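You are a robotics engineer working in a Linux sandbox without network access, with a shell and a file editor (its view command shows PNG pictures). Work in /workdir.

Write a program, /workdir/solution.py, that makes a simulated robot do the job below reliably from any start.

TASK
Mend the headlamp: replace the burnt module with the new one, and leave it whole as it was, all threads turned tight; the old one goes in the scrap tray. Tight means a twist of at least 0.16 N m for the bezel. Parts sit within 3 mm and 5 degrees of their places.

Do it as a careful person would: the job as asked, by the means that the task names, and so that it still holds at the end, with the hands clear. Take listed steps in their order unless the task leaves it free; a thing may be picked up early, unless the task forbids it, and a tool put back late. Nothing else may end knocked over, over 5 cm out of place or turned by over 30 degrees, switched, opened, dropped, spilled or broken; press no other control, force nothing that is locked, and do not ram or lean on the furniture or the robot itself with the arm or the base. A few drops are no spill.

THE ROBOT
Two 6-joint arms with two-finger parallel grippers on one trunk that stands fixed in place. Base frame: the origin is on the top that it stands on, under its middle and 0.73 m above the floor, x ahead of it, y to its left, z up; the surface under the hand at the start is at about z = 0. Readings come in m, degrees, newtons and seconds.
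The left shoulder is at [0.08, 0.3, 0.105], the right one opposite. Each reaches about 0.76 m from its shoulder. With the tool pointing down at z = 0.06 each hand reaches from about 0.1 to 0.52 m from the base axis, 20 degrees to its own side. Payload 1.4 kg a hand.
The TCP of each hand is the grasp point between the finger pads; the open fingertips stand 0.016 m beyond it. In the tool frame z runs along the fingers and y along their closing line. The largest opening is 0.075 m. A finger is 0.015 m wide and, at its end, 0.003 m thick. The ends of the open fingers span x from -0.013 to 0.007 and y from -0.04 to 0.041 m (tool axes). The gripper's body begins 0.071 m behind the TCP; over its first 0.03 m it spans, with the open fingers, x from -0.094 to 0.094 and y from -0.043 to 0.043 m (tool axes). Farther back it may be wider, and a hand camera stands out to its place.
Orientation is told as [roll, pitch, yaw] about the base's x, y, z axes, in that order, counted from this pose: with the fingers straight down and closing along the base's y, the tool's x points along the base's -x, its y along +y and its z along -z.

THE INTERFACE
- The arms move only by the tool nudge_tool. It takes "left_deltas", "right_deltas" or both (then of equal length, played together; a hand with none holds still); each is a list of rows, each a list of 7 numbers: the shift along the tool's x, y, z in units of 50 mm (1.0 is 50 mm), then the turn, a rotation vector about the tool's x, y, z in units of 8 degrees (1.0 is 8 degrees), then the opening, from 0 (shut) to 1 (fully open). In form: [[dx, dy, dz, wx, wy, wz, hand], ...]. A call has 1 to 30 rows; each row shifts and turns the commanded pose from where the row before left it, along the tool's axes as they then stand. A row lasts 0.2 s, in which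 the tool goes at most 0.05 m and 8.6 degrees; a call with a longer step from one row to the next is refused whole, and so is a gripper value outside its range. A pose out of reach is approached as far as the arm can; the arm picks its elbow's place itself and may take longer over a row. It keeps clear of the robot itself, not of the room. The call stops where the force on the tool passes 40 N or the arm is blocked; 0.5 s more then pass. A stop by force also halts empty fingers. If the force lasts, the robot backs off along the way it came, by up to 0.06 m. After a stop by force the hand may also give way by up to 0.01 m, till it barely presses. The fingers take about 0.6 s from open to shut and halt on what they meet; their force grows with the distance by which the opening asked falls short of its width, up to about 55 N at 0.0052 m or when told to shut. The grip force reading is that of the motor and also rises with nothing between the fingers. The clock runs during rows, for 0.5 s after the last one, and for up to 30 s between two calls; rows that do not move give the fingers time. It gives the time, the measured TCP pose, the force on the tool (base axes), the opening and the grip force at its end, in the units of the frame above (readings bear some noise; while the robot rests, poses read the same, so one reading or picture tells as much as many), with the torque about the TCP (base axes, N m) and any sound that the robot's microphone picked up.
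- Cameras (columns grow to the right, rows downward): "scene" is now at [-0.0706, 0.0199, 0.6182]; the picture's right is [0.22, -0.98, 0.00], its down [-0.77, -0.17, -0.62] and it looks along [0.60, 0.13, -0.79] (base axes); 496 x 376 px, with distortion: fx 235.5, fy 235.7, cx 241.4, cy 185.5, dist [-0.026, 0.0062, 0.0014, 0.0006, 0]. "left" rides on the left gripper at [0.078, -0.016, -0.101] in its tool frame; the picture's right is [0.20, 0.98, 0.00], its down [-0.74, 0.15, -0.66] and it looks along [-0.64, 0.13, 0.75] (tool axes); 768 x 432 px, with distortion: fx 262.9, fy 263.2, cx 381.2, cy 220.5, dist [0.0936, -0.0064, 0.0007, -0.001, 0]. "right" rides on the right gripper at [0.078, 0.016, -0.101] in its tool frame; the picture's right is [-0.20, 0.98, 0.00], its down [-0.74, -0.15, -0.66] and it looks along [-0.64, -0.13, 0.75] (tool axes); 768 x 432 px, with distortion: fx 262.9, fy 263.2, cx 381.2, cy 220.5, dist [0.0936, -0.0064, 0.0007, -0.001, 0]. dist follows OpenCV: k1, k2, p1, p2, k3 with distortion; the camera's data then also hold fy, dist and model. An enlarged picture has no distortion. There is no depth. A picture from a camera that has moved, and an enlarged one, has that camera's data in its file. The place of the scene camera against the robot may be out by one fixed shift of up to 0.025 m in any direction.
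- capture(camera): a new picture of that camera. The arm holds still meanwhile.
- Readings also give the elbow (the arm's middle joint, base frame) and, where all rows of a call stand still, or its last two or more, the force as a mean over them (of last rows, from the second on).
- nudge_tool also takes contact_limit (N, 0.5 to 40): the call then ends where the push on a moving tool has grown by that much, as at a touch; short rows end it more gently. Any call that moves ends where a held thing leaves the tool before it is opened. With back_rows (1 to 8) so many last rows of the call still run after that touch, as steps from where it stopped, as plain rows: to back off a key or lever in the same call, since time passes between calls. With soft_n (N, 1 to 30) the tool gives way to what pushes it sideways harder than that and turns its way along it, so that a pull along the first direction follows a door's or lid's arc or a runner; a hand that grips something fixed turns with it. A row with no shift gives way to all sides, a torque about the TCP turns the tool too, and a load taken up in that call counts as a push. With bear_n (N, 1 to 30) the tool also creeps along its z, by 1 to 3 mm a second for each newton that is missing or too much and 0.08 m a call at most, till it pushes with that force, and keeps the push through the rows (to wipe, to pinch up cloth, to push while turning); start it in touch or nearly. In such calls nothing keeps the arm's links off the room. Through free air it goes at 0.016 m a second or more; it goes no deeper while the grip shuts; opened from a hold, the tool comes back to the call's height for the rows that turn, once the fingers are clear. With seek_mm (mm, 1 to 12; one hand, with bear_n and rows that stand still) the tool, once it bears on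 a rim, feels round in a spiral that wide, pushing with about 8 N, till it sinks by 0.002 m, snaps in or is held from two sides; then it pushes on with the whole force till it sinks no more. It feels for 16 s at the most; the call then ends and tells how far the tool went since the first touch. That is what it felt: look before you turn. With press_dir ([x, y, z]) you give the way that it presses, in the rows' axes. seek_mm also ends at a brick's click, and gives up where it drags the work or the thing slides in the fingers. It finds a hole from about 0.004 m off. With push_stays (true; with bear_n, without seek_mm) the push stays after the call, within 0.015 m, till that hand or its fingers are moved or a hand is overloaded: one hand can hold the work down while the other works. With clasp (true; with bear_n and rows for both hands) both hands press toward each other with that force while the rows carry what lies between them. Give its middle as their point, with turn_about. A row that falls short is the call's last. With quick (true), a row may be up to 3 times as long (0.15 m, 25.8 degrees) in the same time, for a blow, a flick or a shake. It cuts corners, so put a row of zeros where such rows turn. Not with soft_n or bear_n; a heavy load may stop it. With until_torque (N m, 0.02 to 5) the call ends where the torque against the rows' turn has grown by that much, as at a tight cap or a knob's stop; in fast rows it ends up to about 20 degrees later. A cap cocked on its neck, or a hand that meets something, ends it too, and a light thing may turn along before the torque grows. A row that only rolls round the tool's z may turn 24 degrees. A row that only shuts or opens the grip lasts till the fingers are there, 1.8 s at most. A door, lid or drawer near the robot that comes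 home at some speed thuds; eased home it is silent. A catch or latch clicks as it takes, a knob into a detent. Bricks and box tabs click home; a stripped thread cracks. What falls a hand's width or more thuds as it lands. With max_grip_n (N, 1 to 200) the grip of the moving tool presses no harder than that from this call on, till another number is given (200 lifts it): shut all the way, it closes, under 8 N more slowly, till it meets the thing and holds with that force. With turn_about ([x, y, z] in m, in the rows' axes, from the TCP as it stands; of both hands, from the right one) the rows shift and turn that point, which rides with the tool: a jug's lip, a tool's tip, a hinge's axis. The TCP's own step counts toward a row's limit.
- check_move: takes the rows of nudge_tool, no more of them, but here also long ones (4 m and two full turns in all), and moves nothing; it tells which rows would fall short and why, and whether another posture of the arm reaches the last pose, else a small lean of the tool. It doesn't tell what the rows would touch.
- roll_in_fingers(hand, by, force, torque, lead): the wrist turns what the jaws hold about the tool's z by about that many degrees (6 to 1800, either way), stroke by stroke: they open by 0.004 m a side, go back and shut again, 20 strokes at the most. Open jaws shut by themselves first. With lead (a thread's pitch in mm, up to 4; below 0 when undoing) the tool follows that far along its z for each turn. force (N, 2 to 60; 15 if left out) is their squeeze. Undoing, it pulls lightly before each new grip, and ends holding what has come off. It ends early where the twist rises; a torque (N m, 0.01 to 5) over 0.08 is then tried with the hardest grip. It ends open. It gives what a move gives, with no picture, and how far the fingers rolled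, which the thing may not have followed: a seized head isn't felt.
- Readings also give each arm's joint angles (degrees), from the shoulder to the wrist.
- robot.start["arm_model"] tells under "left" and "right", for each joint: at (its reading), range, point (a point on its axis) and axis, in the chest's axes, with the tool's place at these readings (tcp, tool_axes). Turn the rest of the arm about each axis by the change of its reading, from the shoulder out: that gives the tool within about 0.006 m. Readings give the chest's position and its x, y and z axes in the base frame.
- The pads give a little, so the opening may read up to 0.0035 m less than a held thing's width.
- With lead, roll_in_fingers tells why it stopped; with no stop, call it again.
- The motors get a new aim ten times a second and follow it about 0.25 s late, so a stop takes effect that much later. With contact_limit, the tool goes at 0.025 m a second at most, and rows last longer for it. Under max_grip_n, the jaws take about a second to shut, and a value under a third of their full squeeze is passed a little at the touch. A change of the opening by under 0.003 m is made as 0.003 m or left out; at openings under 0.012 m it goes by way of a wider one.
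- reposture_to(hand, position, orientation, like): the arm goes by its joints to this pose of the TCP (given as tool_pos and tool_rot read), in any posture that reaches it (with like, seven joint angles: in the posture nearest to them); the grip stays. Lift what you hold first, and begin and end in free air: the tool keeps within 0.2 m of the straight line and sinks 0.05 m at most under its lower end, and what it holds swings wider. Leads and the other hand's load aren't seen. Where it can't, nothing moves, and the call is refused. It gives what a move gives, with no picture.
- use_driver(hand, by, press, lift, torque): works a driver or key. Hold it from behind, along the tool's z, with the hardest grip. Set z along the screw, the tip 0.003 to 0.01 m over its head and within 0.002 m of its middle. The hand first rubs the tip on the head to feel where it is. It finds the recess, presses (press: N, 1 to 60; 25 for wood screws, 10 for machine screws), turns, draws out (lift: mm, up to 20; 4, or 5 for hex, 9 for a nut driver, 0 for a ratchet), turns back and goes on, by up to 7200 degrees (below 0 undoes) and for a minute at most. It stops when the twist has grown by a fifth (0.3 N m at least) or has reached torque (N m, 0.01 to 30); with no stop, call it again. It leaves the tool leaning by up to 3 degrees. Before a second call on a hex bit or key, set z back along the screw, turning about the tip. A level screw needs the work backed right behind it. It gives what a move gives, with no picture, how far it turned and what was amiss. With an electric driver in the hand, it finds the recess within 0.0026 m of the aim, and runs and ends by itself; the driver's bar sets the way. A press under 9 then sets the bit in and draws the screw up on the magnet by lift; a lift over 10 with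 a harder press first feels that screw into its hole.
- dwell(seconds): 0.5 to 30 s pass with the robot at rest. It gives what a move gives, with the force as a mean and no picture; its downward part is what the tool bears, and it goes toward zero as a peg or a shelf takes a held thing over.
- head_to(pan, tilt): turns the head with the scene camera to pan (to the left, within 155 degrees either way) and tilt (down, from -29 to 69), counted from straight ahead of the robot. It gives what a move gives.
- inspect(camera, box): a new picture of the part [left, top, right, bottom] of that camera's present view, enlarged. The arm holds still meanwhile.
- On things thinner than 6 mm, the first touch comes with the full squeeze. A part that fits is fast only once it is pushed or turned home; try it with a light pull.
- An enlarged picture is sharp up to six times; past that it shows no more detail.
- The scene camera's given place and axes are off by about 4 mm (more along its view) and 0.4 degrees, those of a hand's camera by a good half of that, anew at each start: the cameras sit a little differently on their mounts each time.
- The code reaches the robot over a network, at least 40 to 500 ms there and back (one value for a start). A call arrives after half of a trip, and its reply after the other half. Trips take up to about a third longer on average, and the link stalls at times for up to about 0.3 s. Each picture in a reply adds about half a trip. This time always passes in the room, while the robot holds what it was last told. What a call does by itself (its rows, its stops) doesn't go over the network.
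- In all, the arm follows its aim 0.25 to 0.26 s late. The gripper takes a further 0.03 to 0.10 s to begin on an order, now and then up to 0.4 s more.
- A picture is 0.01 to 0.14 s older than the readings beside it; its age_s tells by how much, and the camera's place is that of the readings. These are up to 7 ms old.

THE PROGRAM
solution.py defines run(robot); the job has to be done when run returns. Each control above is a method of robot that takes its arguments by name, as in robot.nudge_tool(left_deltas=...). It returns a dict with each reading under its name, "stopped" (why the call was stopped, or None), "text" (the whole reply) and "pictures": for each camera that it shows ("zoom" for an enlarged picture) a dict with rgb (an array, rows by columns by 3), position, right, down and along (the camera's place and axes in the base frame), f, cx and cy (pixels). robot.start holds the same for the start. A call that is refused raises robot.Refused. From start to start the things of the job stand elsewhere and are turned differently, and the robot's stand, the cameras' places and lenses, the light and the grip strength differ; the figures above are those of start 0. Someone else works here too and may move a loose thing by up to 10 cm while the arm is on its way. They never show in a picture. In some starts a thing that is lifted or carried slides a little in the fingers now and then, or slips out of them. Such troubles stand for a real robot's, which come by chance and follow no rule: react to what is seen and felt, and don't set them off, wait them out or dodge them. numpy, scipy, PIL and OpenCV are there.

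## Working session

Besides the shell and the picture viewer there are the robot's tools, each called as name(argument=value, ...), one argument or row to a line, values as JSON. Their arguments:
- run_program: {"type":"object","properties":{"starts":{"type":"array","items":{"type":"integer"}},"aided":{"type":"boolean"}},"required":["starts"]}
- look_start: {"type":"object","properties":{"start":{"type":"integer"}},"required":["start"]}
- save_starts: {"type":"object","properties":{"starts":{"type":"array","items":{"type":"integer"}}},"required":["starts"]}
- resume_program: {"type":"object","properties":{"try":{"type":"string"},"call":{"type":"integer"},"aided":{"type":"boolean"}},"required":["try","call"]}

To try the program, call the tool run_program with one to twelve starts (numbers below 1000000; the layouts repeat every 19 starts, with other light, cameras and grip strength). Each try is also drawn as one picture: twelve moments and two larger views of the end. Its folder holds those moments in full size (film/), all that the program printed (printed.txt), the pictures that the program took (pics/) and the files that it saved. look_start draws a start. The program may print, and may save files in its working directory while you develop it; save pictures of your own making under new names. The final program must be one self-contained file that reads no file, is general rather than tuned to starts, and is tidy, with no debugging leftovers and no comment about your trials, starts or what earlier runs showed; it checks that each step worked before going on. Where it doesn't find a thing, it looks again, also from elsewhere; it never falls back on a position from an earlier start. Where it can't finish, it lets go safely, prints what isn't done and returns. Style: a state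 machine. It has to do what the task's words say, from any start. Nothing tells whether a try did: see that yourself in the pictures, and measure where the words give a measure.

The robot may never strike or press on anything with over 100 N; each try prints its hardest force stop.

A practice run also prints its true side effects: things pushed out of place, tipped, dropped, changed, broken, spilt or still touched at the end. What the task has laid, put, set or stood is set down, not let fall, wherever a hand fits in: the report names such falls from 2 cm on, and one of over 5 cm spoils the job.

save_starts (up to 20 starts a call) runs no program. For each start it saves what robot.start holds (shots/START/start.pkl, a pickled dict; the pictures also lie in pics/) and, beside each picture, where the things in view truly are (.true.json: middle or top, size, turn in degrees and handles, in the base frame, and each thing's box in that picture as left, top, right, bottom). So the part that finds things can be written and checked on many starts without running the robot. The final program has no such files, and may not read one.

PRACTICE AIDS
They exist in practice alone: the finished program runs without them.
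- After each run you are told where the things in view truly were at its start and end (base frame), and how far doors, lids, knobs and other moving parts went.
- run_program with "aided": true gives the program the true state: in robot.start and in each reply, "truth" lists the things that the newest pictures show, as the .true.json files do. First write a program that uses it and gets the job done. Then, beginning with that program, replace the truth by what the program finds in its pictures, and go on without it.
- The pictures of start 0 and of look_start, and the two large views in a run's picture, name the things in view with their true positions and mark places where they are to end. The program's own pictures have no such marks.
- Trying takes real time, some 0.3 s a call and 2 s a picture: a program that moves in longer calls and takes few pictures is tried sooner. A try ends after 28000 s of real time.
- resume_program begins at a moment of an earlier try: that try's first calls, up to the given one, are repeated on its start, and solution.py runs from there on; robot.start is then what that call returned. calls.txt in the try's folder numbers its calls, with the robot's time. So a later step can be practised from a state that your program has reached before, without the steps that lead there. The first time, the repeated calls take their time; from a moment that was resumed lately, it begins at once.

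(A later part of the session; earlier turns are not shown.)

```bash
cd /workdir; ls -R runs/002_start6 | head -60; cat runs/002_start6/calls.txt; head -c 1500 runs/002_start6/printed.txt; python3 -c "
from PIL import Image
import glob
fs=sorted(glob.glob('runs/002_start6/pics/*zoom*.png'))
print(fs)
W,H=496,376
m=Image.new('RGB',(W*3,H*2))
for i,k in enumerate([1,2,5,3,4,6]): m.paste(Image.open(fs[k]),((i%3)*W,(i//3)*H))
m.save('pics/leaf.png')
"
```

```text
runs/002_start6:
calls.txt
film
film.png
pics
printed.txt
solution.py

runs/002_start6/film:
00_0s.png
01_0s.png
02_0s.png
03_0s.png
04_0s.png
05_0s.png
06_1s.png
07_1s.png
08_1s.png
09_1s.png
10_1s.png
11_1s.png

runs/002_start6/pics:
000_left.json
000_left.png
000_right.json
000_right.png
000_scene.json
000_scene.png
001_zoom.json
001_zoom.png
002_zoom.json
002_zoom.png
003_zoom.json
003_zoom.png
004_zoom.json
004_zoom.png
005_zoom.json
005_zoom.png
006_zoom.json
006_zoom.png
007_zoom.json
007_zoom.png
1 0.1 s inspect
2 0.2 s inspect
3 0.3 s inspect
4 0.5 s inspect
5 0.6 s inspect
6 0.7 s inspect
7 0.8 s inspect
3.52 times; it has an f, cx and cy of its own
{'position': array([-5.830e-02,  4.000e-04,  6.323e-01]), 'right': array([ 0.0045, -1.    ,  0.    ]), 'down': array([-0.6869, -0.0031, -0.7268]), 'along': array([ 0.7268,  0.0033, -0.6869]), 'f': 819.5, 'cx': 182.0, 'cy': 278.3, 'age_s': 0.042, 'rgb': (375, 496, 3)}
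None {'position': array([-5.830e-02,  4.000e-04,  6.323e-01]), 'right': array([ 0.0045, -1.    ,  0.    ]), 'down': array([-0.6869, -0.0031, -0.7268]), 'along': array([ 0.7268,  0.0033, -0.6869]), 'f': 1736.7, 'cx': 352.3, 'cy': 528.3, 'age_s': 0.038, 'rgb': (375, 496, 3)}
None {'position': array([-5.830e-02,  4.000e-04,  6.323e-01]), 'right': array([ 0.0045, -1.    ,  0.    ]), 'down': array([-0.6869, -0.0031, -0.7268]), 'along': array([ 0.7268,  0.0033, -0.6869]), 'f': 1733.8, 'cx': -59.6, 'cy': 528.0, 'age_s': 0.035, 'rgb': (375, 496, 3)}
None {'position': array([-5.830e-02,  4.000e-04,  6.323e-01]), 'right': array([ 0.0045, -1.    ,  0.    ]), 'down': array([-0.6869, -0.0031, -0.7268]), 'along': array([ 0.7268,  0.0033, -0.6869]), 'f': 1742.6, 'cx': 352.3, 'cy': 228.9, 'age_s': 0.031, 'rgb': (375, 496, 3)}
None {'position': array([-5.830e-02,  4.000e-04,  6.323e-01]), 'right': array([ 0.0045, -1.    ,  0.    ]), 'down': array([-0.6869, -0.0031, -0.7268]), 'along': array([ 0.7268,  0.0033, -0.6869]), 'f': 1742.6, 'cx': -60.5, 'cy': 228.9, 'age_s': 0.041, 'rgb': (375, 496, 3)}
None {'position': array([-5.830e-02,  4.000e-04,  6.323e-01]), 'right': array([ 0.0045, -1['runs/002_start6/pics/001_zoom.png', 'runs/002_start6/pics/002_zoom.png', 'runs/002_start6/pics/003_zoom.png', 'runs/002_start6/pics/004_zoom.png', 'runs/002_start6/pics/005_zoom.png', 'runs/002_start6/pics/006_zoom.png', 'runs/002_start6/pics/007_zoom.png']
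```

View /workdir/pics/leaf.png

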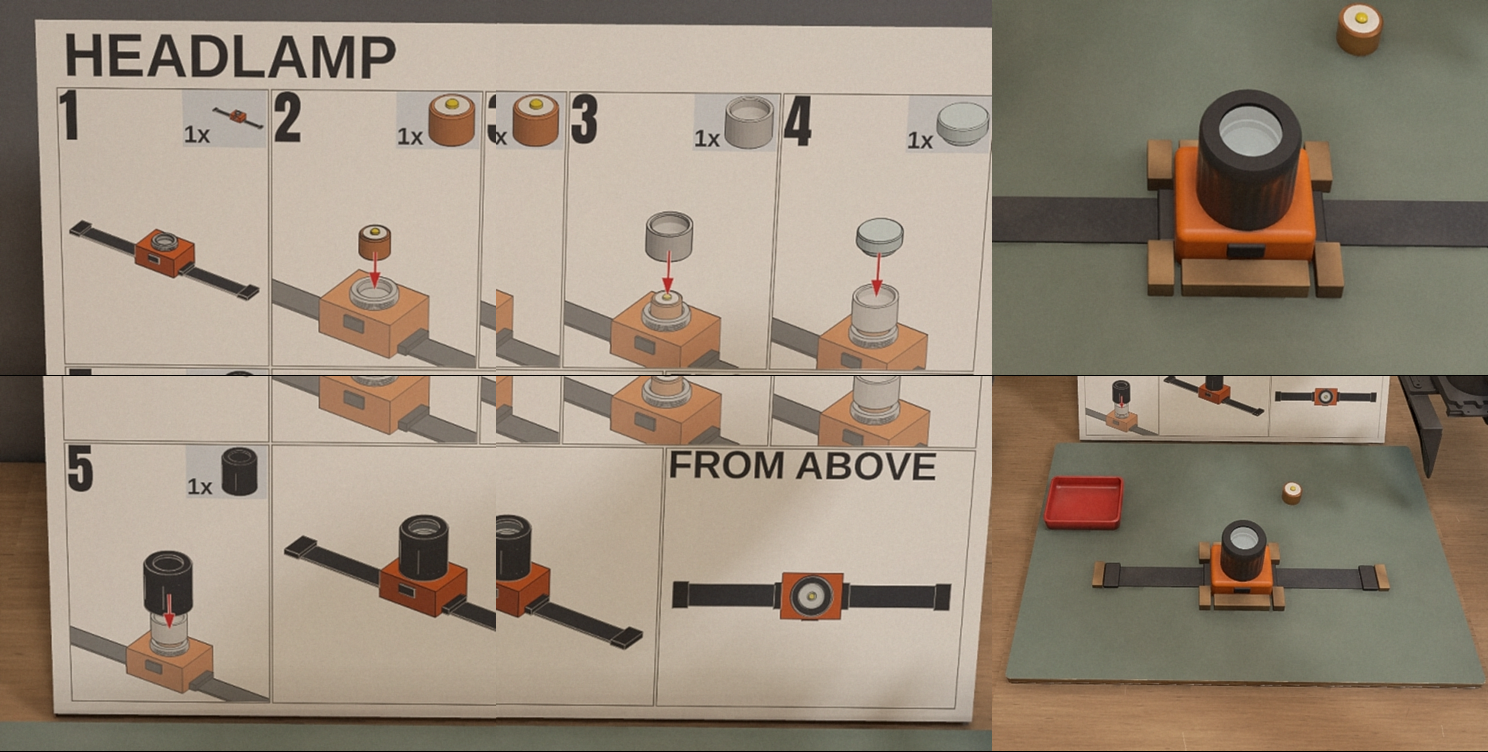

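```bash
cd /workdir
cat > xlib.py <<'EOF'
import numpy as np, pickle, time
from scipy.spatial.transform import Rotation as Rot
R0=np.diag([-1.,1,-1])
def rpy2R(r): return Rot.from_euler('xyz',r,degrees=True).as_matrix()@R0
def R2rpy(R): return Rot.from_matrix(R@R0).as_euler('xyz',degrees=True)
def rv(v): return Rot.from_rotvec(v).as_matrix()
def torv(R): return Rot.from_matrix(R).as_rotvec()
SH={'left':np.array([.06,.3]),'right':np.array([.06,-.3])}
def down(side,p,lean=0,spin=0):
    d=np.array(p[:2])-SH[side]
    return rpy2R([0,-lean,np.degrees(np.arctan2(d[1],d[0]))])@rv([0,0,np.radians(spin)])
LOG=[]
def log(tag,r,**kw):
    d={k:v for k,v in r.items() if k!='pictures'}
    d['pictures']={c:{a:b for a,b in p.items()} for c,p in r.get('pictures',{}).items()}
    d['tag']=tag; d.update(kw); LOG.append(d)
def save(): pickle.dump(LOG,open('log.pkl','wb'))
class Arm:
    def __init__(s,robot,side):
        s.robot=robot; s.side=side; s.read(robot.start); s.cp=s.p.copy(); s.cR=s.R.copy(); s.open=1.0
    def read(s,r):
        s.r=r; s.p=np.array(r[s.side+'_tool_pos']); s.R=rpy2R(r[s.side+'_tool_rot'])
        s.q=np.array(r[s.side+'_joint angles']); s.F=np.array(r[s.side+'_wrist_force']); s.T=np.array(r[s.side+'_ft_torque']); s.w=r[s.side+'_gripper_width']
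    def rows(s,p,R,step=0.03,turn=7,n=None):
        p=np.array(p,float); w=torv(s.cR.T@R)
        if n is None: n=int(max(1,np.ceil(np.linalg.norm(p-s.cp)/step),np.ceil(np.degrees(np.linalg.norm(w))/turn)))
        rows=[]
        for i in range(n):
            Ri=s.cR@rv(w*i/n)
            rows.append([*(Ri.T@(p-s.cp)/n/0.05),*(np.degrees(w)/n/8),s.open])
        return [[float(x) for x in r] for r in rows]
    def show(s,tag):
        r=s.r
        print(f"{tag} t={r['clock']} stop={r['stopped']} p={np.round(s.p*1000,1)} e={np.round((s.p-s.cp)*1000,1)} er={np.round(np.degrees(torv(s.R@s.cR.T)),2)} q={s.q[[0,1,3,4,5,6]]} F={s.F} T={s.T} w={s.w} g={r[s.side+'_gripper_force']}")
    def go(s,p,R=None,tag='go',step=0.03,turn=7,n=None,hold=0,**kw):
        if R is None: R=s.cR
        rows=s.rows(p,R,step,turn,n)+[[0,0,0,0,0,0,s.open]]*hold
        r=s.robot.nudge_tool(**{s.side+'_deltas':rows},**kw)
        s.cp=np.array(p,float); s.cR=R; s.read(r); log(tag,r,cp=s.cp.copy(),cR=s.cR.copy(),side=s.side); s.show(tag)
        return r
    def settle(s,p,R,k=3,tag='fix'):
        for i in range(k):
            s.go(s.cp+(p-s.p),R@s.R.T@s.cR,tag=tag)
    def pic(s,tag='pic'):
        r=s.robot.capture(camera=s.side); log(tag,r,q=s.q.copy(),p=s.p.copy(),R=s.R.copy(),side=s.side); return r['pictures'][s.side]
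def proj(c,P):
    P=np.atleast_2d(P)-c['position']; x=P@c['right']/(P@c['along']); y=P@c['down']/(P@c['along'])
    if 'dist' in c:
        k1,k2,p1,p2,k3=c['dist']; r2=x*x+y*y; g=1+k1*r2+k2*r2*r2+k3*r2**3
        x,y=x*g+2*p1*x*y+p2*(r2+2*x*x), y*g+p1*(r2+2*y*y)+2*p2*x*y
    return np.stack([c['cx']+c['f']*x,c['cy']+c.get('fy',c['f'])*y],1)
EOF
cat > solution.py <<'EOF'
import sys,os
sys.path.insert(0,'/workdir')
from xlib import *
def run(robot):
    print(os.getcwd())
    L=np.array([0.32,-0.05,0.092])
    a=Arm(robot,'right')
    r=a.go(a.p+[0,0,0.04])
    print(r['text']); print(r.keys(), r['pictures'].keys())
    p=L+[0,0,0.05]; R=down('right',p)
    a.go(p,R)
    a.go(p,R,tag='same')
    a.settle(p,R)
    c=a.pic()
    u=proj(c,L-[0,0,0.02])[0]
    r=robot.inspect(camera='right',box=[int(u[0]-128),int(u[1]-72),int(u[0]+128),int(u[1]+72)]); log('z',r); print(r['text'])
    for d in ([1,0,0],[1,0,0],[1,0,0],[1,0,0],[-1,0,0],[-1,0,0],[-1,0,0],[-1,0,0],[-1,0,0],[-1,0,0],[0,1,0],[0,1,0],[0,1,0],[0,1,0],[0,-1,0],[0,-1,0],[0,-1,0],[0,-1,0],[0,-1,0],[0,0,-1],[0,0,-1],[0,0,-1],[0,0,-1],[0,0,1],[0,0,1],[0,0,1],[0,0,1],[0,0,1]):
        a.go(a.cp+np.array(d)*0.002,tag=str(d))
    p=L+[0,0,0.02]
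    a.settle(p,R)
    c=a.pic()
    u=proj(c,L-[0,0,0.02])[0]
    r=robot.inspect(camera='right',box=[int(u[0]-128),int(u[1]-72),int(u[0]+128),int(u[1]+72)]); log('z',r); print(r['text'])
    r=robot.inspect(camera='scene',box=[215,190,315,265]); log('z',r); print(r['text'])
    save()
EOF
```

```text
(no output)
```

run_program(
  starts=[6],
  aided=true,
)

```text
start 6: the program ran to its end; ended at 31 s after 42 calls; force stops 0; side effects: none; picture: runs/003_start6/film.png
truly, at the start (base frame, m): new module middle [0.434, -0.12, 0.023], turned -35.0 degrees; lens middle [0.32, -0.05, 0.08], turned -90.0 degrees; bezel middle [0.32, -0.05, 0.067], turned -90.0 degrees; scrap tray top [0.415, 0.135, 0.016], turned -90.0 degrees; scrap tray middle [0.415, 0.135, 0.022], turned -90.0 degrees; headlamp board middle [0.365, -0.05, 0.012], turned -90.0 degrees; headlamp body middle [0.319, -0.05, 0.031], turned -90.0 degrees; headlamp leaflet middle [0.633, -0.05, 0.133], turned -90.0 degrees
truly, at the end (base frame, m): new module middle [0.434, -0.12, 0.023], turned -35.0 degrees; lens middle [0.32, -0.05, 0.08], turned -90.0 degrees; bezel middle [0.32, -0.05, 0.067], turned -90.0 degrees; scrap tray top [0.415, 0.135, 0.016], turned -90.0 degrees; headlamp body middle [0.319, -0.05, 0.031], turned -90.0 degrees; headlamp board middle [0.365, -0.05, 0.012], turned -90.0 degrees; scrap tray middle [0.415, 0.135, 0.022], turned -90.0 degrees; headlamp leaflet middle [0.633, -0.05, 0.133], turned -90.0 degrees
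2 62.6 87.2 90.   0.3] F=[1.9 2.5 1.2] T=[ 0.    0.01 -0.04] w=0.075 g=0.0
[0, -1, 0] t=21.6 stop=None p=[313.9 -50.5 135. ] e=[ -7.5   2.4 -21.4] er=[ 0.13 -0.29  0.1 ] q=[44.5 31.  62.9 87.2 90.1  0.2] F=[2.7 1.5 1.8] T=[-0.03  0.05 -0.04] w=0.075 g=0.1
[0, 0, -1] t=22.4 stop=None p=[313.2 -51.  132.4] e=[ -8.2   1.9 -22. ] er=[ 0.06 -0.22  0.1 ] q=[44.5 30.8 63.8 86.5 90.1  0.3] F=[2.  2.  1.3] T=[ 0.    0.05 -0.05] w=0.075 g=0.1
[0, 0, -1] t=23.2 stop=None p=[312.8 -51.4 131.1] e=[ -8.6   1.5 -21.3] er=[ 0.06 -0.22  0.1 ] q=[44.5 30.5 64.6 86.  90.1  0.3] F=[2.7 1.9 0.5] T=[ 0.01  0.   -0.02] w=0.075 g=0.1
[0, 0, -1] t=23.9 stop=None p=[313.5 -51.1 129. ] e=[ -7.9   1.8 -21.4] er=[ 0.2  -0.36 -0.  ] q=[44.5 30.5 65.1 85.4 90.1  0.3] F=[2.8 2.5 1.4] T=[-0.01  0.06 -0.01] w=0.075 g=0.0
[0, 0, -1] t=24.7 stop=None p=[312.9 -51.4 127.1] e=[ -8.5   1.5 -21.3] er=[ 0.13 -0.29 -0.  ] q=[44.5 30.3 65.8 85.  90.1  0.3] F=[2.1 2.4 1.1] T=[-0.02  0.03 -0.01] w=0.075 g=0.1
[0, 0, 1] t=25.5 stop=None p=[312.6 -51.7 127.1] e=[ -8.8   1.2 -23.3] er=[ 0.06 -0.22 -0.  ] q=[44.5 30.3 65.8 85.1 90.1  0.3] F=[ 0.2  1.  -0.8] T=[0.   0.04 0.01] w=0.075 g=0.1
[0, 0, 1] t=26.3 stop=None p=[312.5 -51.9 127.7] e=[ -8.9   1.  -24.7] er=[ 0.06 -0.22 -0.  ] q=[44.5 30.3 65.7 85.2 90.1  0.2] F=[-0.6 -0.4 -0.6] T=[ 0.04  0.03 -0.04] w=0.075 g=0.1
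[0, 0, 1] t=27.1 stop=None p=[313.3 -50.9 130.7] e=[ -8.1   2.  -23.7] er=[ 0.34 -0.51 -0.  ] q=[44.5 30.3 64.9 85.6 90.1  0.3] F=[-0.9 -0.7 -1.1] T=[ 0.02  0.01 -0.01] w=0.075 g=0.0
[0, 0, 1] t=27.8 stop=None p=[313.3 -51.5 132.7] e=[ -8.1   1.4 -23.7] er=[ 0.27 -0.44 -0.  ] q=[44.4 30.3 64.5 86.1 90.1  0.2] F=[-0.7 -0.6 -0.8] T=[0.07 0.02 0.03] w=0.075 g=0.1
[0, 0, 1] t=28.6 stop=None p=[313.7 -51.7 136. ] e=[ -7.7   1.2 -22.4] er=[ 0.41 -0.58 -0.  ] q=[44.4 30.3 63.7 86.7 90.1  0.2] F=[-1.2 -0.8 -1.3] T=[ 0.05  0.03 -0.01] w=0.075 g=0.1
fix t=29.5 stop=None p=[319.5 -48.5 117. ] e=[ -8.2   2.7 -17.4] er=[ 0.54 -0.87  0.22] q=[44.2 30.3 67.9 81.5 90.1  0.1] F=[3.1 3.4 1.8] T=[ 0.    0.05 -0.04] w=0.075 g=0.1
fix t=30.3 stop=None p=[320.8 -50.6 111.9] e=[ -7.4   2.1 -17.5] er=[ 0.61 -0.94  0.24] q=[43.7 30.3 69.1 80.6 90.  -0.2] F=[0.3 1.  1. ] T=[-0.02  0.03  0.  ] w=0.075 g=0.1
fix t=31.0 stop=None p=[320.3 -51.  111.7] e=[ -7.1   1.1 -17.8] er=[ 0.54 -0.87  0.26] q=[43.8 30.3 69.2 80.6 90.  -0.2] F=[0.7 1.8 0.9] T=[0.   0.07 0.01] w=0.075 g=0.2
3.06 times; it has an f, cx and cy of its own
4.95 times; it has an f, cx and cy of its own
```

```bash
cd /workdir; cut -c1-330 runs/003_start6/printed.txt | head -52; ls runs/003_start6 runs/003_start6/pics | head -40
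```

```text
/workdir/runs/003_start6
go t=1.0 stop=None p=[ 396.7 -295.8  145.8] e=[ -0.7  -0.2 -13.3] er=[-0.  -0.6 -0.1] q=[ 0.4 26.3 67.4 87.4 89.6  0.7] F=[-0.9  0.8 -1.3] T=[ 0.01 -0.04 -0.02] w=0.075 g=0.1
clock: 1.0
left_tool_pos: [0.3973, 0.2948, 0.105]
left_tool_rot: [-0.6, 0.8, -0.1]
left_wrist_force: [-0.2, -0.9, 0.1]
left_ft_torque: [0.03, 0.0, 0.0]
left_gripper_width: 0.075
left_gripper_force: 0.0
left_joint angles: [0.5, 25.2, 0.0, 78.4, 77.2, 89.4, 0.5]
left_elbow: [0.1931, 0.2989, 0.3441]
right_tool_pos: [0.3967, -0.2958, 0.1458]
right_tool_rot: [0.4, 1.2, -0.3]
right_wrist_force: [-0.9, 0.8, -1.3]
right_ft_torque: [0.01, -0.04, -0.02]
right_gripper_width: 0.075
right_gripper_force: 0.1
right_joint angles: [0.4, 26.3, 0.0, 67.4, 87.4, 89.6, 0.7]
right_elbow: [0.197, -0.2989, 0.3419]
right hand out of reach, approached as far as the arm can: row 2 (row 2: joint 4 at its end (1 is at the shoulder); short by 0.012 m and 0.0 degrees)
right joints allow a turn about the tool's z of: [120.0, -120.0]
chest position: [0.0001, 0.0001, 0.1051]
chest axes: [[1.0, 0.0, 0.0], [0.0, 1.0, 0.0], [0.0, 0.0, 1.0]]
head pan, tilt: [0.3, 43.4]
dict_keys(['stopped', 'text', 'clock', 'left_tool_pos', 'left_tool_rot', 'left_wrist_force', 'left_ft_torque', 'left_gripper_width', 'left_gripper_force', 'left_joint angles', 'left_elbow', 'right_tool_pos', 'right_tool_rot', 'right_wrist_force', 'right_ft_torque', 'right_gripper_width', 'right_gripper_force', 'right_joint angle
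go t=3.4 stop=None p=[317.2 -49.6 130.4] e=[ -2.8   0.4 -11.6] er=[ 0.48 -0.65 -0.68] q=[44.2 29.4 66.1 83.7 90.1  1. ] F=[-0.6 -0.7 -0.2] T=[ 0.03  0.02 -0.04] w=0.075 g=0.0
same t=4.2 stop=None p=[316.7 -49.2 130.3] e=[ -3.3   0.8 -11.7] er=[ 0.55 -0.58 -0.58] q=[44.3 29.5 66.1 83.7 90.   1. ] F=[-1.1 -1.9 -0.7] T=[ 0.06 -0.01  0.01] w=0.075 g=0.1
fix t=4.9 stop=None p=[319.  -49.9 140.6] e=[ -4.3   0.9 -13.1] er=[ 0.76 -0.79 -0.45] q=[44.  30.9 61.5 87.2 90.   0. ] F=[-2.4 -2.3 -1.5] T=[ 0.06 -0.03 -0.01] w=0.075 g=0.1
fix t=5.7 stop=None p=[318.9 -50.  140.7] e=[ -5.4   0.9 -14.4] er=[ 0.97 -1.01 -0.33] q=[44.  30.9 61.5 87.3 90.   0. ] F=[-2.3 -1.8 -1.2] T=[ 0.    0.03 -0.03] w=0.075 g=0.1
fix t=6.5 stop=None p=[319.5 -50.5 140.5] e=[ -5.9   0.4 -15.9] er=[ 1.18 -1.23 -0.11] q=[43.9 30.9 61.5 87.3 90.  -0.1] F=[-2.  -1.9 -1. ] T=[ 0.02  0.02 -0.05] w=0.075 g=0.0
3.06 times; it has an f, cx and cy of its own
[1, 0, 0] t=7.5 stop=None p=[320.6 -50.4 140.1] e=[ -6.8   0.5 -16.3] er=[ 1.11 -1.16 -0.11] q=[43.8 31.2 61.2 87.4 90.  -0.3] F=[-2.8 -2.2 -1.2] T=[ 0.03  0.   -0.01] w=0.075 g=0.0
[1, 0, 0] t=8.3 stop=None p=[322.4 -50.5 140.4] e=[ -7.    0.4 -16. ] er=[ 1.18 -1.23 -0.11] q=[43.6 31.5 60.6 87.6 90.  -0.5] F=[-1.2 -1.   0. ] T=[0.02 0.01 0.  ] w=0.075 g=0.0
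[1, 0, 0] t=9.1 stop=None p=[322.4 -50.5 140.4] e=[ -9.    0.4 -16. ] er=[ 1.1  -1.3  -0.11] q=[43.6 31.5 60.6 87.6 90.  -0.5] F=[-1.9 -2.  -0.9] T=[ 0.05  0.02 -0.04] w=0.075 g=0.1
[1, 0, 0] t=9.9 stop=None p=[323.6 -50.5 139.7] e=[ -9.8   0.4 -16.7] er=[ 1.03 -1.23 -0.11] q=[43.5 31.8 60.3 87.7 90.1 -0.6] F=[-3.1 -2.  -1.3] T=[ 0.05 -0.02 -0.01] w=0.075 g=0.1
[-1, 0, 0] t=10.6 stop=None p=[323.6 -50.5 139.8] e=[ -7.8   0.4 -16.6] er=[ 1.03 -1.23 -0.11] q=[43.5 31.8 60.3 87.7 90.1 -0.6] F=[-2.2 -1.3 -1.8] T=[ 0.01 -0.06 -0.08] w=0.075 g=0.1
[-1, 0, 0] t=11.4 stop=None p=[323.4 -49.6 139.9] e=[ -6.    1.3 -16.5] er=[ 1.1  -1.3  -0.01] q=[43.6 31.8 60.3 87.6 90.  -0.5] F=[ 0.6 -0.7  0.6] T=[0.03 0.04 0.  ] w=0.075 g=0.0
[-1, 0, 0] t=12.2 stop=None p=[320.4 -50.9 137. ] e=[ -7.    0.  -19.4] er=[ 0.55 -0.58  0.09] q=[43.8 31.8 61.2 87.6 90.  -0.5] F=[2.8 1.3 0.2] T=[0.01 0.01 0.  ] w=0.075 g=0.1
[-1, 0, 0] t=13.0 stop=None p=[319.9 -51.2 136.7] e=[ -5.5  -0.3 -19.7] er=[ 0.48 -0.51  0.09] q=[43.8 31.8 61.3 87.6 90.  -0.5] F=[3.5 1.8 0.9] T=[0.03 0.01 0.  ] w=0.075 g=0.1
[-1, 0, 0] t=13.8 stop=None p=[318.4 -52.1 134.5] e=[ -5.   -1.2 -21.9] er=[ 0.13 -0.15  0.19] q=[43.9 31.7 62.  87.5 90.  -0.5] F=[2.7 1.2 0.8] T=[-0.04  0.04  0.02] w=0.075 g=0.0
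[-1, 0, 0] t=14.5 stop=None p=[316.9 -52.5 134.7] e=[ -4.5  -1.6 -21.7] er=[ 0.2  -0.22  0.19] q=[44.  31.3 62.6 87.2 90.  -0.4] F=[4.1 3.7 1.7] T=[0.01 0.05 0.01] w=0.075 g=0.1
[0, 1, 0] t=15.3 stop=None p=[315.8 -51.5 134.1] e=[ -5.6  -2.6 -22.3] er=[ 0.13 -0.15  0.19] q=[44.2 31.3 62.7 87.2 90.  -0.2] F=[ 0.9 -0.3 -0.4] T=[0.01 0.01 0.04] w=0.075 g=0.1
[0, 1, 0] t=16.1 stop=None p=[314.2 -50.  134.2] e=[ -7.2  -3.1 -22.2] er=[ 0.13 -0.15  0.29] q=[44.5 31.3 62.7 87.2 90.   0. ] F=[-0.4 -1.2 -1.2] T=[0.02 0.02 0.03] w=0.075 g=0.1
[0, 1, 0] t=16.9 stop=None p=[314.9 -48.  136.3] e=[ -6.5  -3.1 -20.1] er=[ 0.48 -0.51  0.29] q=[44.7 31.3 62.1 87.3 90.   0.2] F=[-2.2 -3.8 -1.4] T=[0.02 0.01 0.  ] w=0.075 g=0.1
[0, 1, 0] t=17.6 stop=None p=[315.  -45.  138.5] e=[ -6.4  -2.1 -17.9] er=[ 0.97 -1.01  0.29] q=[45.  31.3 61.5 87.2 90.   0.4] F=[-3.  -1.6 -1.3] T=[0.02 0.02 0.03] w=0.075 g=0.2
[0, -1, 0] t=18.5 stop=None p=[315.7 -45.  139. ] e=[ -5.7  -0.1 -17.4] er=[ 1.11 -1.15  0.29] q=[44.9 31.2 61.4 87.2 90.   0.4] F=[1.2 1.7 0.1] T=[0.   0.01 0.07] w=0.075 g=0.1
[0, -1, 0] t=19.3 stop=None p=[316.2 -46.3 138.3] e=[ -5.2   0.6 -18.1] er=[ 0.97 -1.01  0.09] q=[44.7 31.2 61.6 87.2 90.   0.4] F=[ 1.   1.2 -0.1] T=[ 0.04  0.   -0.01] w=0.075 g=0.0
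[0, -1, 0] t=20.1 stop=None p=[314.1 -48.3 135.7] e=[ -7.3   0.6 -20.7] er=[ 0.34 -0.51  0.1 ] q=[44.7 31.2 62.4 87.2 90.   0.4] F=[2.4 1.8 0.9] T=[ 0.    0.01 -0.01] w=0.075 g=0.2
[0, -1, 0] t=20.8 stop=None p=[313.9 -49.5 135. ] e=[ -7.5   1.4 -21.4] er=[ 0.2  -0.36  0.1 ] q=[44.6 31.2 62.6 87.2 90.   0.3] F=[1.9 2.5 1.2] T=[ 0.    0.01 -0.04] w=0.075 g=0.0
[0, -1, 0] t=21.6 stop=None p=[313.9 -50.5 135. ] e=[ -7.5   2.4 -21.4] er=[ 0.13 -0.29  0.1 ] q=[44.5 31.  62.9 87.2 90.1  0.2] F=[2.7 1.5 1.8] T=[-0.03  0.05 -0.04] w=0.075 g=0.1
[0, 0, -1] t=22.4 stop=None p=[313.2 -51.  132.4] e=[ -8.2   1.9 -22. ] er=[ 0.06 -0.22  0.1 ] q=[44.5 30.8 63.8 86.5 90.1  0.3] F=[2.  2.  1.3] T=[ 0.    0.05 -0.05] w=0.075 g=0.1
[0, 0, -1] t=23.2 stop=None p=[312.8 -51.4 131.1] e=[ -8.6   1.5 -21.3] er=[ 0.06 -0.22  0.1 ] q=[44.5 30.5 64.6 86.  90.1  0.3] F=[2.7 1.9 0.5] T=[ 0.01  0.   -0.02] w=0.075 g=0.1
runs/003_start6:
calls.txt
film
film.png
log.pkl
pics
printed.txt
solution.py

runs/003_start6/pics:
000_left.json
000_left.png
000_right.json
000_right.png
000_scene.json
000_scene.png
008_right.json
008_right.png
009_zoom.json
009_zoom.png
045_right.json
045_right.png
046_zoom.json
046_zoom.png
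047_zoom.json
047_zoom.png
```

```bash
cd /workdir; cat > mont.py <<'EOF'
import sys
from PIL import Image
def mont(fs,out,cols=2,scale=1.0):
    ims=[Image.open(f).convert('RGB') if isinstance(f,str) else Image.fromarray(f) for f in fs]
    if scale!=1: ims=[i.resize((int(i.width*scale),int(i.height*scale)),Image.LANCZOS) for i in ims]
    W=max(i.width for i in ims);H=max(i.height for i in ims)
    m=Image.new('RGB',(W*cols,H*((len(ims)+cols-1)//cols)))
    for i,im in enumerate(ims): m.paste(im,((i%cols)*W,(i//cols)*H))
    m.save(out)
if __name__=='__main__':
    mont(sys.argv[3:],'/workdir/pics/m.png',int(sys.argv[1]),float(sys.argv[2]))
EOF
cd runs/003_start6/pics; python3 /workdir/mont.py 2 1 008_right.png 009_zoom.png 045_right.png 046_zoom.png 047_zoom.png; cat 046_zoom.json; cd /workdir; python3 -c "
import pickle
L=pickle.load(open('runs/003_start6/log.pkl','rb'))
print(L[-2].keys()); print(L[-2].get('truth'))
for l in L:
    if 'reach' in l['text']: print(l['tag'],[x for x in l['text'].split('\n') if 'reach' in x])
"
```

```text
{"position": [0.2525, -0.093, 0.2134], "right": [-0.5333, 0.8459, -0.0002], "down": [0.6391, 0.4031, 0.6551], "along": [0.5542, 0.3492, -0.7555], "f": 805.5, "cx": 384.0, "cy": 377.6, "age_s": 0.033}dict_keys(['stopped', 'text', '3.06 times; it has an f, cx and cy of its own', 'truth', 'pictures', 'tag'])
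[{'name': 'new module', 'centre': [0.434, -0.12, 0.023], 'size': [0.024, 0.024, 0.021], 'yaw': -35.0, 'tilt': 0, 'foot_top_z': [0.012, 0.033]}, {'name': 'lens', 'centre': [0.32, -0.05, 0.08], 'size': [0.035, 0.035, 0.016], 'yaw': -90.0, 'tilt': 0, 'foot_top_z': [0.072, 0.088]}, {'name': 'bezel', 'centre': [0.32, -0.05, 0.067], 'size': [0.047, 0.047, 0.048], 'yaw': -90.0, 'tilt': 0, 'foot_top_z': [0.043, 0.092]}, {'name': 'scrap tray', 'top': [0.415, 0.135, 0.016], 'size': [0.082, 0.062], 'yaw': -90.0}, {'name': 'headlamp body', 'centre': [0.319, -0.05, 0.031], 'size': [0.304, 0.054, 0.038], 'yaw': -90.0, 'tilt': 0, 'foot_top_z': [0.012, 0.05]}, {'name': 'headlamp board', 'centre': [0.365, -0.05, 0.012], 'size': [0.48, 0.32, 0.024], 'yaw': -90.0, 'tilt': 0, 'foot_top_z': [0.0, 0.024]}, {'name': 'scrap tray', 'centre': [0.415, 0.135, 0.022], 'size': [0.09, 0.07, 0.02], 'yaw': -90.0, 'tilt': 0, 'foot_top_z': [0.012, 0.032]}, {'name': 'headlamp leaflet', 'centre': [0.633, -0.05, 0.133], 'size': [0.42, 0.193, 0.265], 'yaw': -90.0, 'tilt': 0, 'foot_top_z': [0.0, 0.265]}]
go ['right hand out of reach, approached as far as the arm can: row 2 (row 2: joint 4 at its end (1 is at the shoulder); short by 0.012 m and 0.0 degrees)']
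fix ['right hand out of reach, approached as far as the arm can: row 1 (row 1: joint 4 at its end (1 is at the shoulder); short by 0.004 m and 1.0 degrees)']
[1, 0, 0] ['right hand out of reach, approached as far as the arm can: row 1 (row 1: joint 4 at its end (1 is at the shoulder); short by 0.004 m and 0.0 degrees)']
```

View /workdir/pics/m.png

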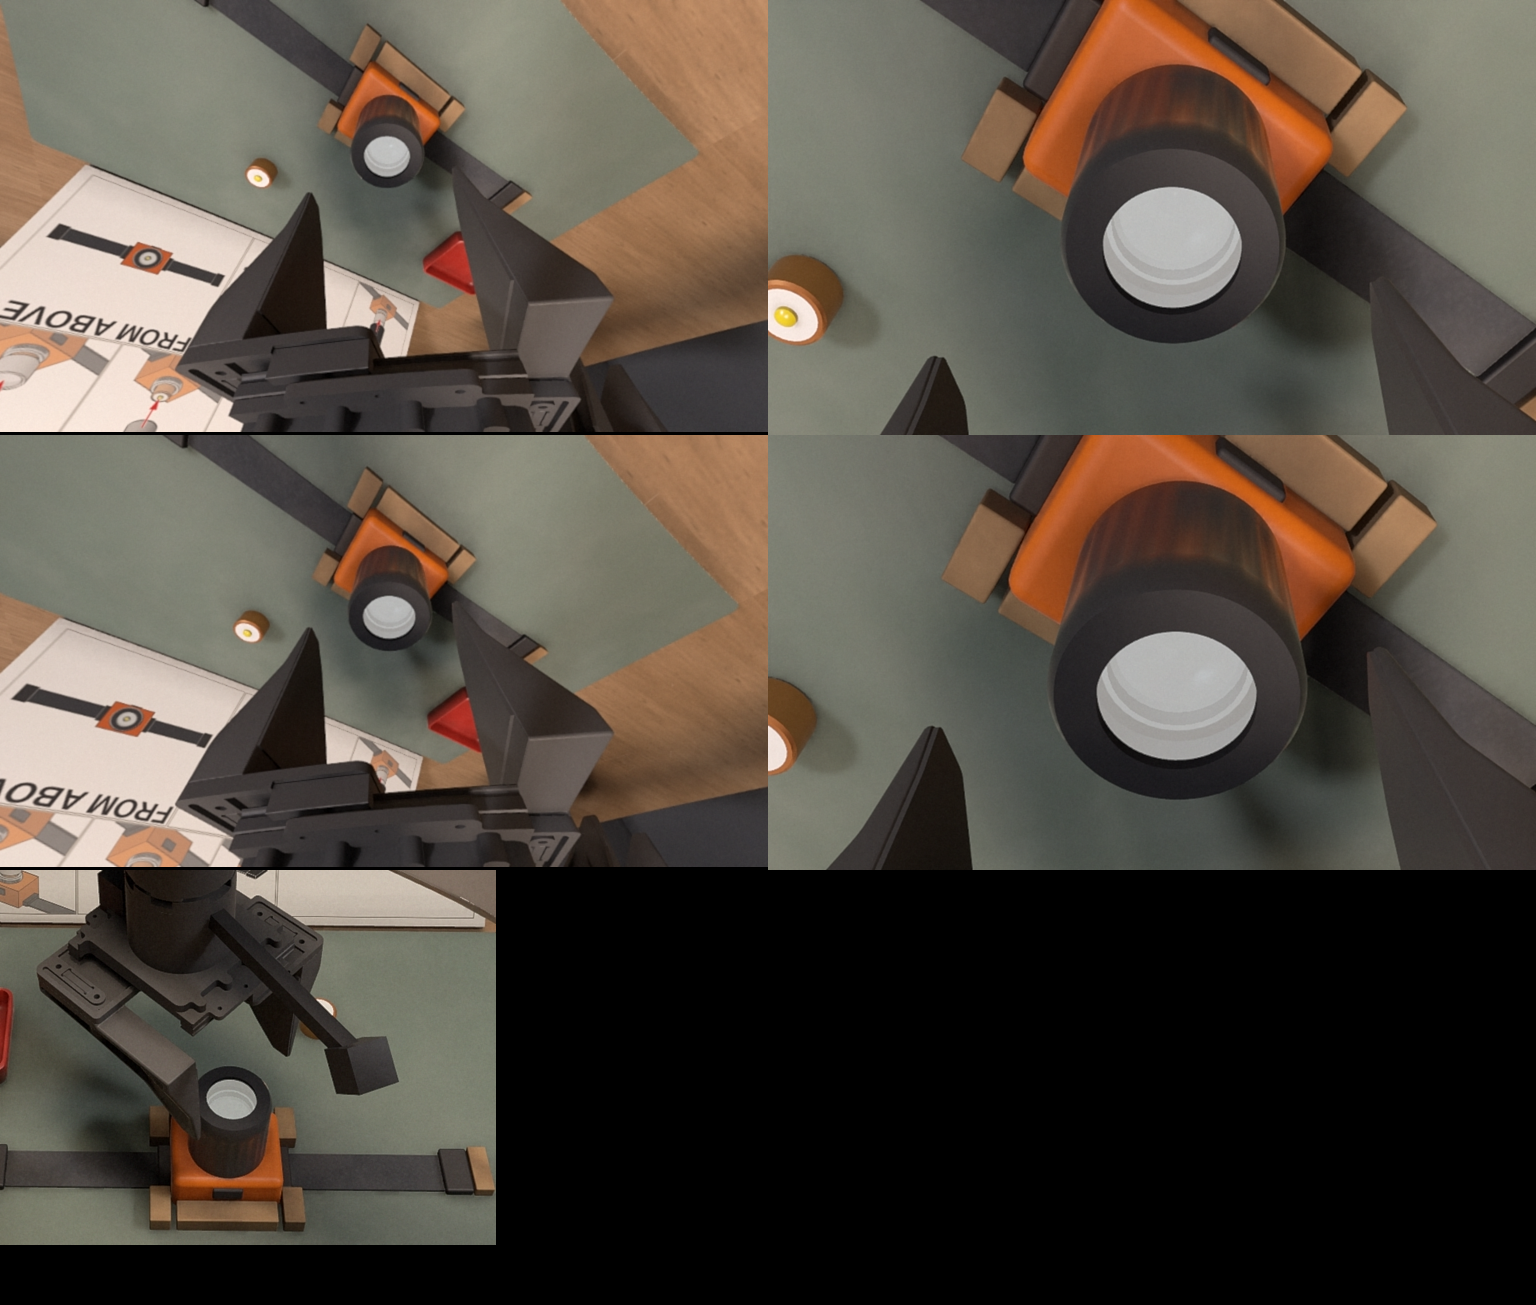

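```bash
cd /workdir; cat > kin.py <<'EOF'
import numpy as np,pickle
from xlib import *
D=pickle.load(open('/workdir/shots/0/start.pkl','rb'))
J=[0,1,3,4,5,6]
def fk(m,q,chest=np.array([0,0,.105]),frames=False):
    R=np.eye(3);t=np.zeros(3);fr=[]
    for j,qq in zip(J,q):
        a=np.array(m['axis'][j]);a/=np.linalg.norm(a);p=np.array(m['point'][j])
        fr.append((R@p+t+chest,R@a))
        Rj=rv(a*np.radians(qq-m['at'][j]))
        t=R@(p-Rj@p)+t;R=R@Rj
    P=R@np.array(m['tcp'])+t+chest;A=R@np.array(m['tool_axes']).T
    return (P,A,fr) if frames else (P,A)
if __name__=='__main__':
    m=D['arm_model']['right']
    from scipy.optimize import least_squares
    for lean in (0,5,10,15,20,30):
        print('lean',lean)
        for z in (0.025,0.06,0.085,0.11,0.13,0.15,0.17,0.2):
            ok=[]
            for r in np.arange(0.1,0.62,0.01):
                def f(x):
                    P,A=fk(m,[0,x[0],x[1],x[0]*0+x[2],90,0])
                    return [P[0]-0.06-r,P[2]-z,0.2*(np.arctan2(A[0,2],-A[2,2])-np.radians(lean))]
                s=least_squares(f,[30,70,70],bounds=([-87,8,-87],[117,174,87.3]))
                if s.cost<1e-8: ok.append(round(r,2))
            print('  z',z,(float(ok[0]),float(ok[-1])) if ok else None)
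    L=pickle.load(open('runs/003_start6/log.pkl','rb'))
    m=pickle.load(open('/workdir/shots/6/start.pkl','rb'))['arm_model']['right']
    for l in L[:4]:
        if 'right_tool_pos' in l:
            P,A=fk(m,np.array(l['right_joint angles'])[J]); print(P-l['right_tool_pos'],R2rpy(A)-l['right_tool_rot'])
EOF
python3 kin.py
```

```text
lean 0
  z 0.025 (0.1, 0.46)
  z 0.06 (0.1, 0.44)
  z 0.085 (0.1, 0.42)
  z 0.11 (0.1, 0.39)
  z 0.13 (0.1, 0.37)
  z 0.15 (0.11, 0.34)
  z 0.17 (0.17, 0.28)
  z 0.2 None
lean 5
  z 0.025 (0.1, 0.48)
  z 0.06 (0.1, 0.47)
  z 0.085 (0.1, 0.45)
  z 0.11 (0.1, 0.43)
  z 0.13 (0.1, 0.41)
  z 0.15 (0.1, 0.38)
  z 0.17 (0.13, 0.35)
  z 0.2 None
lean 10
  z 0.025 (0.1, 0.5)
  z 0.06 (0.1, 0.49)
  z 0.085 (0.1, 0.48)
  z 0.11 (0.1, 0.46)
  z 0.13 (0.1, 0.44)
  z 0.15 (0.1, 0.42)
  z 0.17 (0.11, 0.4)
  z 0.2 (0.17, 0.34)
lean 15
  z 0.025 (0.1, 0.52)
  z 0.06 (0.1, 0.51)
  z 0.085 (0.1, 0.5)
  z 0.11 (0.1, 0.49)
  z 0.13 (0.1, 0.47)
  z 0.15 (0.1, 0.46)
  z 0.17 (0.1, 0.44)
  z 0.2 (0.14, 0.4)
lean 20
  z 0.025 (0.1, 0.55)
  z 0.06 (0.1, 0.53)
  z 0.085 (0.1, 0.52)
  z 0.11 (0.1, 0.51)
  z 0.13 (0.1, 0.5)
  z 0.15 (0.1, 0.49)
  z 0.17 (0.1, 0.47)
  z 0.2 (0.12, 0.44)
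lean 30
  z 0.025 (0.1, 0.59)
  z 0.06 (0.1, 0.58)
  z 0.085 (0.1, 0.57)
  z 0.11 (0.1, 0.56)
  z 0.13 (0.1, 0.55)
  z 0.15 (0.1, 0.53)
  z 0.17 (0.1, 0.52)
  z 0.2 (0.1, 0.5)
[-2.37223844e-07 -1.64020883e-04  6.33496946e-04] [-0.00936347 -0.09678453  0.00069404]
[-4.52575100e-04 -7.78727585e-05  5.45577732e-05] [ 0.01796251 -0.0031514   0.00069217]
[-0.00056112  0.00020822 -0.00043528] [0.01620842 0.09857253 0.00071745]
[0.00036428 0.00034615 0.00012066] [ 0.00399587 -0.10163983  0.0007922 ]
```

```bash
cd /workdir; python3 -c "
import pickle
L=pickle.load(open('runs/003_start6/log.pkl','rb'))
print([list(l['pictures']) for l in L[:8]]); print(list(L[0].keys())); print(L[6]['text'], list(L[6].keys()))
"; grep -n "dict_keys" runs/003_start6/printed.txt | cut -c300-; ls -la --time-style=full-iso runs/003_start6; head -12 runs/003_start6/calls.txt
```

```text
[[], [], [], [], [], [], ['right'], ['zoom']]
['stopped', 'text', 'clock', 'left_tool_pos', 'left_tool_rot', 'left_wrist_force', 'left_ft_torque', 'left_gripper_width', 'left_gripper_force', 'left_joint angles', 'left_elbow', 'right_tool_pos', 'right_tool_rot', 'right_wrist_force', 'right_ft_torque', 'right_gripper_width', 'right_gripper_force', 'right_joint angles', 'right_elbow', 'right hand out of reach, approached as far as the arm can', "right joints allow a turn about the tool's z of", 'chest position', 'chest axes', 'head pan, tilt', 'truth', 'pictures', 'tag', 'cp', 'cR', 'side']
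taken ['stopped', 'text', 'taken', 'truth', 'pictures', 'tag', 'q', 'p', 'R', 'side']
gripper_force', 'right_joint angles', 'right_elbow', 'right hand out of reach, approached as far as the arm can', "right joints allow a turn about the tool's z of", 'chest position', 'chest axes', 'head pan, tilt', 'truth', 'pictures']) dict_keys([])
total 5536
drwxr-xr-x 4 agent agent    4096 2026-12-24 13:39:37.805738835 +0000 .
drwxr-xr-x 4 agent agent    4096 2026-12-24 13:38:58.561737179 +0000 ..
-rw-r--r-- 1 agent agent     846 1970-01-01 00:00:00.000000000 +0000 calls.txt
drwxr-xr-x 2 agent agent    4096 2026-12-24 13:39:37.793738834 +0000 film
-rw-r--r-- 1 agent agent  949027 1970-01-01 00:00:00.000000000 +0000 film.png
-rw-r--r-- 1 agent agent 4681122 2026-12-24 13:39:31.453738567 +0000 log.pkl
drwxr-xr-x 2 agent agent    4096 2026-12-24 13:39:31.433316386 +0000 pics
-rw-r--r-- 1 agent agent    8293 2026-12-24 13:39:31.441738566 +0000 printed.txt
-rw-r--r-- 1 agent agent    1123 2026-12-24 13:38:58.566656308 +0000 solution.py
1 1.0 s nudge_tool
2 3.4 s nudge_tool
3 4.2 s nudge_tool
4 4.9 s nudge_tool
5 5.7 s nudge_tool
6 6.5 s nudge_tool
7 6.6 s capture
8 6.7 s inspect
9 7.5 s nudge_tool
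10 8.3 s nudge_tool
11 9.1 s nudge_tool
12 9.9 s nudge_tool
```

```bash
cd /workdir; cat > solution.py <<'EOF'
import sys,os
sys.path.insert(0,'/workdir')
from xlib import *
def run(robot):
    T={t['name']:t for t in robot.start['truth'] if 'centre' in t}
    L=np.array(T['bezel']['centre']); L[2]=0
    log('start',robot.start)
    for side in ('right','left'):
        a=Arm(robot,side); home=(a.p.copy(),a.R.copy())
        sg=-1 if side=='right' else 1
        a.go(a.p+[-0.03,0,0.03],down(side,a.p,8))
        poses=[([0,0,0.15],10,0),([0,0,0.15],20,0),([0,0,0.135],5,0),([0,0,0.135],5,40),([0,0,0.135],5,-40),([0,0,0.135],5,0),
               ([-0.09,sg*0.08,0.15],0,0),([-0.09,sg*0.08,0.10],0,0),([-0.09,sg*0.08,0.06],0,0),([-0.09,sg*0.08,0.06],10,0),([-0.09,sg*0.08,0.10],0,0),
               ([-0.09,sg*0.07,0.10],0,0),([-0.09,sg*0.08,0.10],0,0),([-0.09,sg*0.09,0.10],0,0),([-0.09,sg*0.08,0.10],0,0),
               ([0,sg*0.12,0.10],0,0),([0.08,sg*0.12,0.10],10,0),([0.08,sg*0.12,0.10],10,-sg*40),([0,sg*0.12,0.14],10,0)]
        for d,lean,spin in poses:
            p=L+d
            a.go(p,down(side,p,lean,spin),hold=1)
            a.pic()
        a.go(home[0],home[1])
    save()
EOF
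```

```text
(no output)
```

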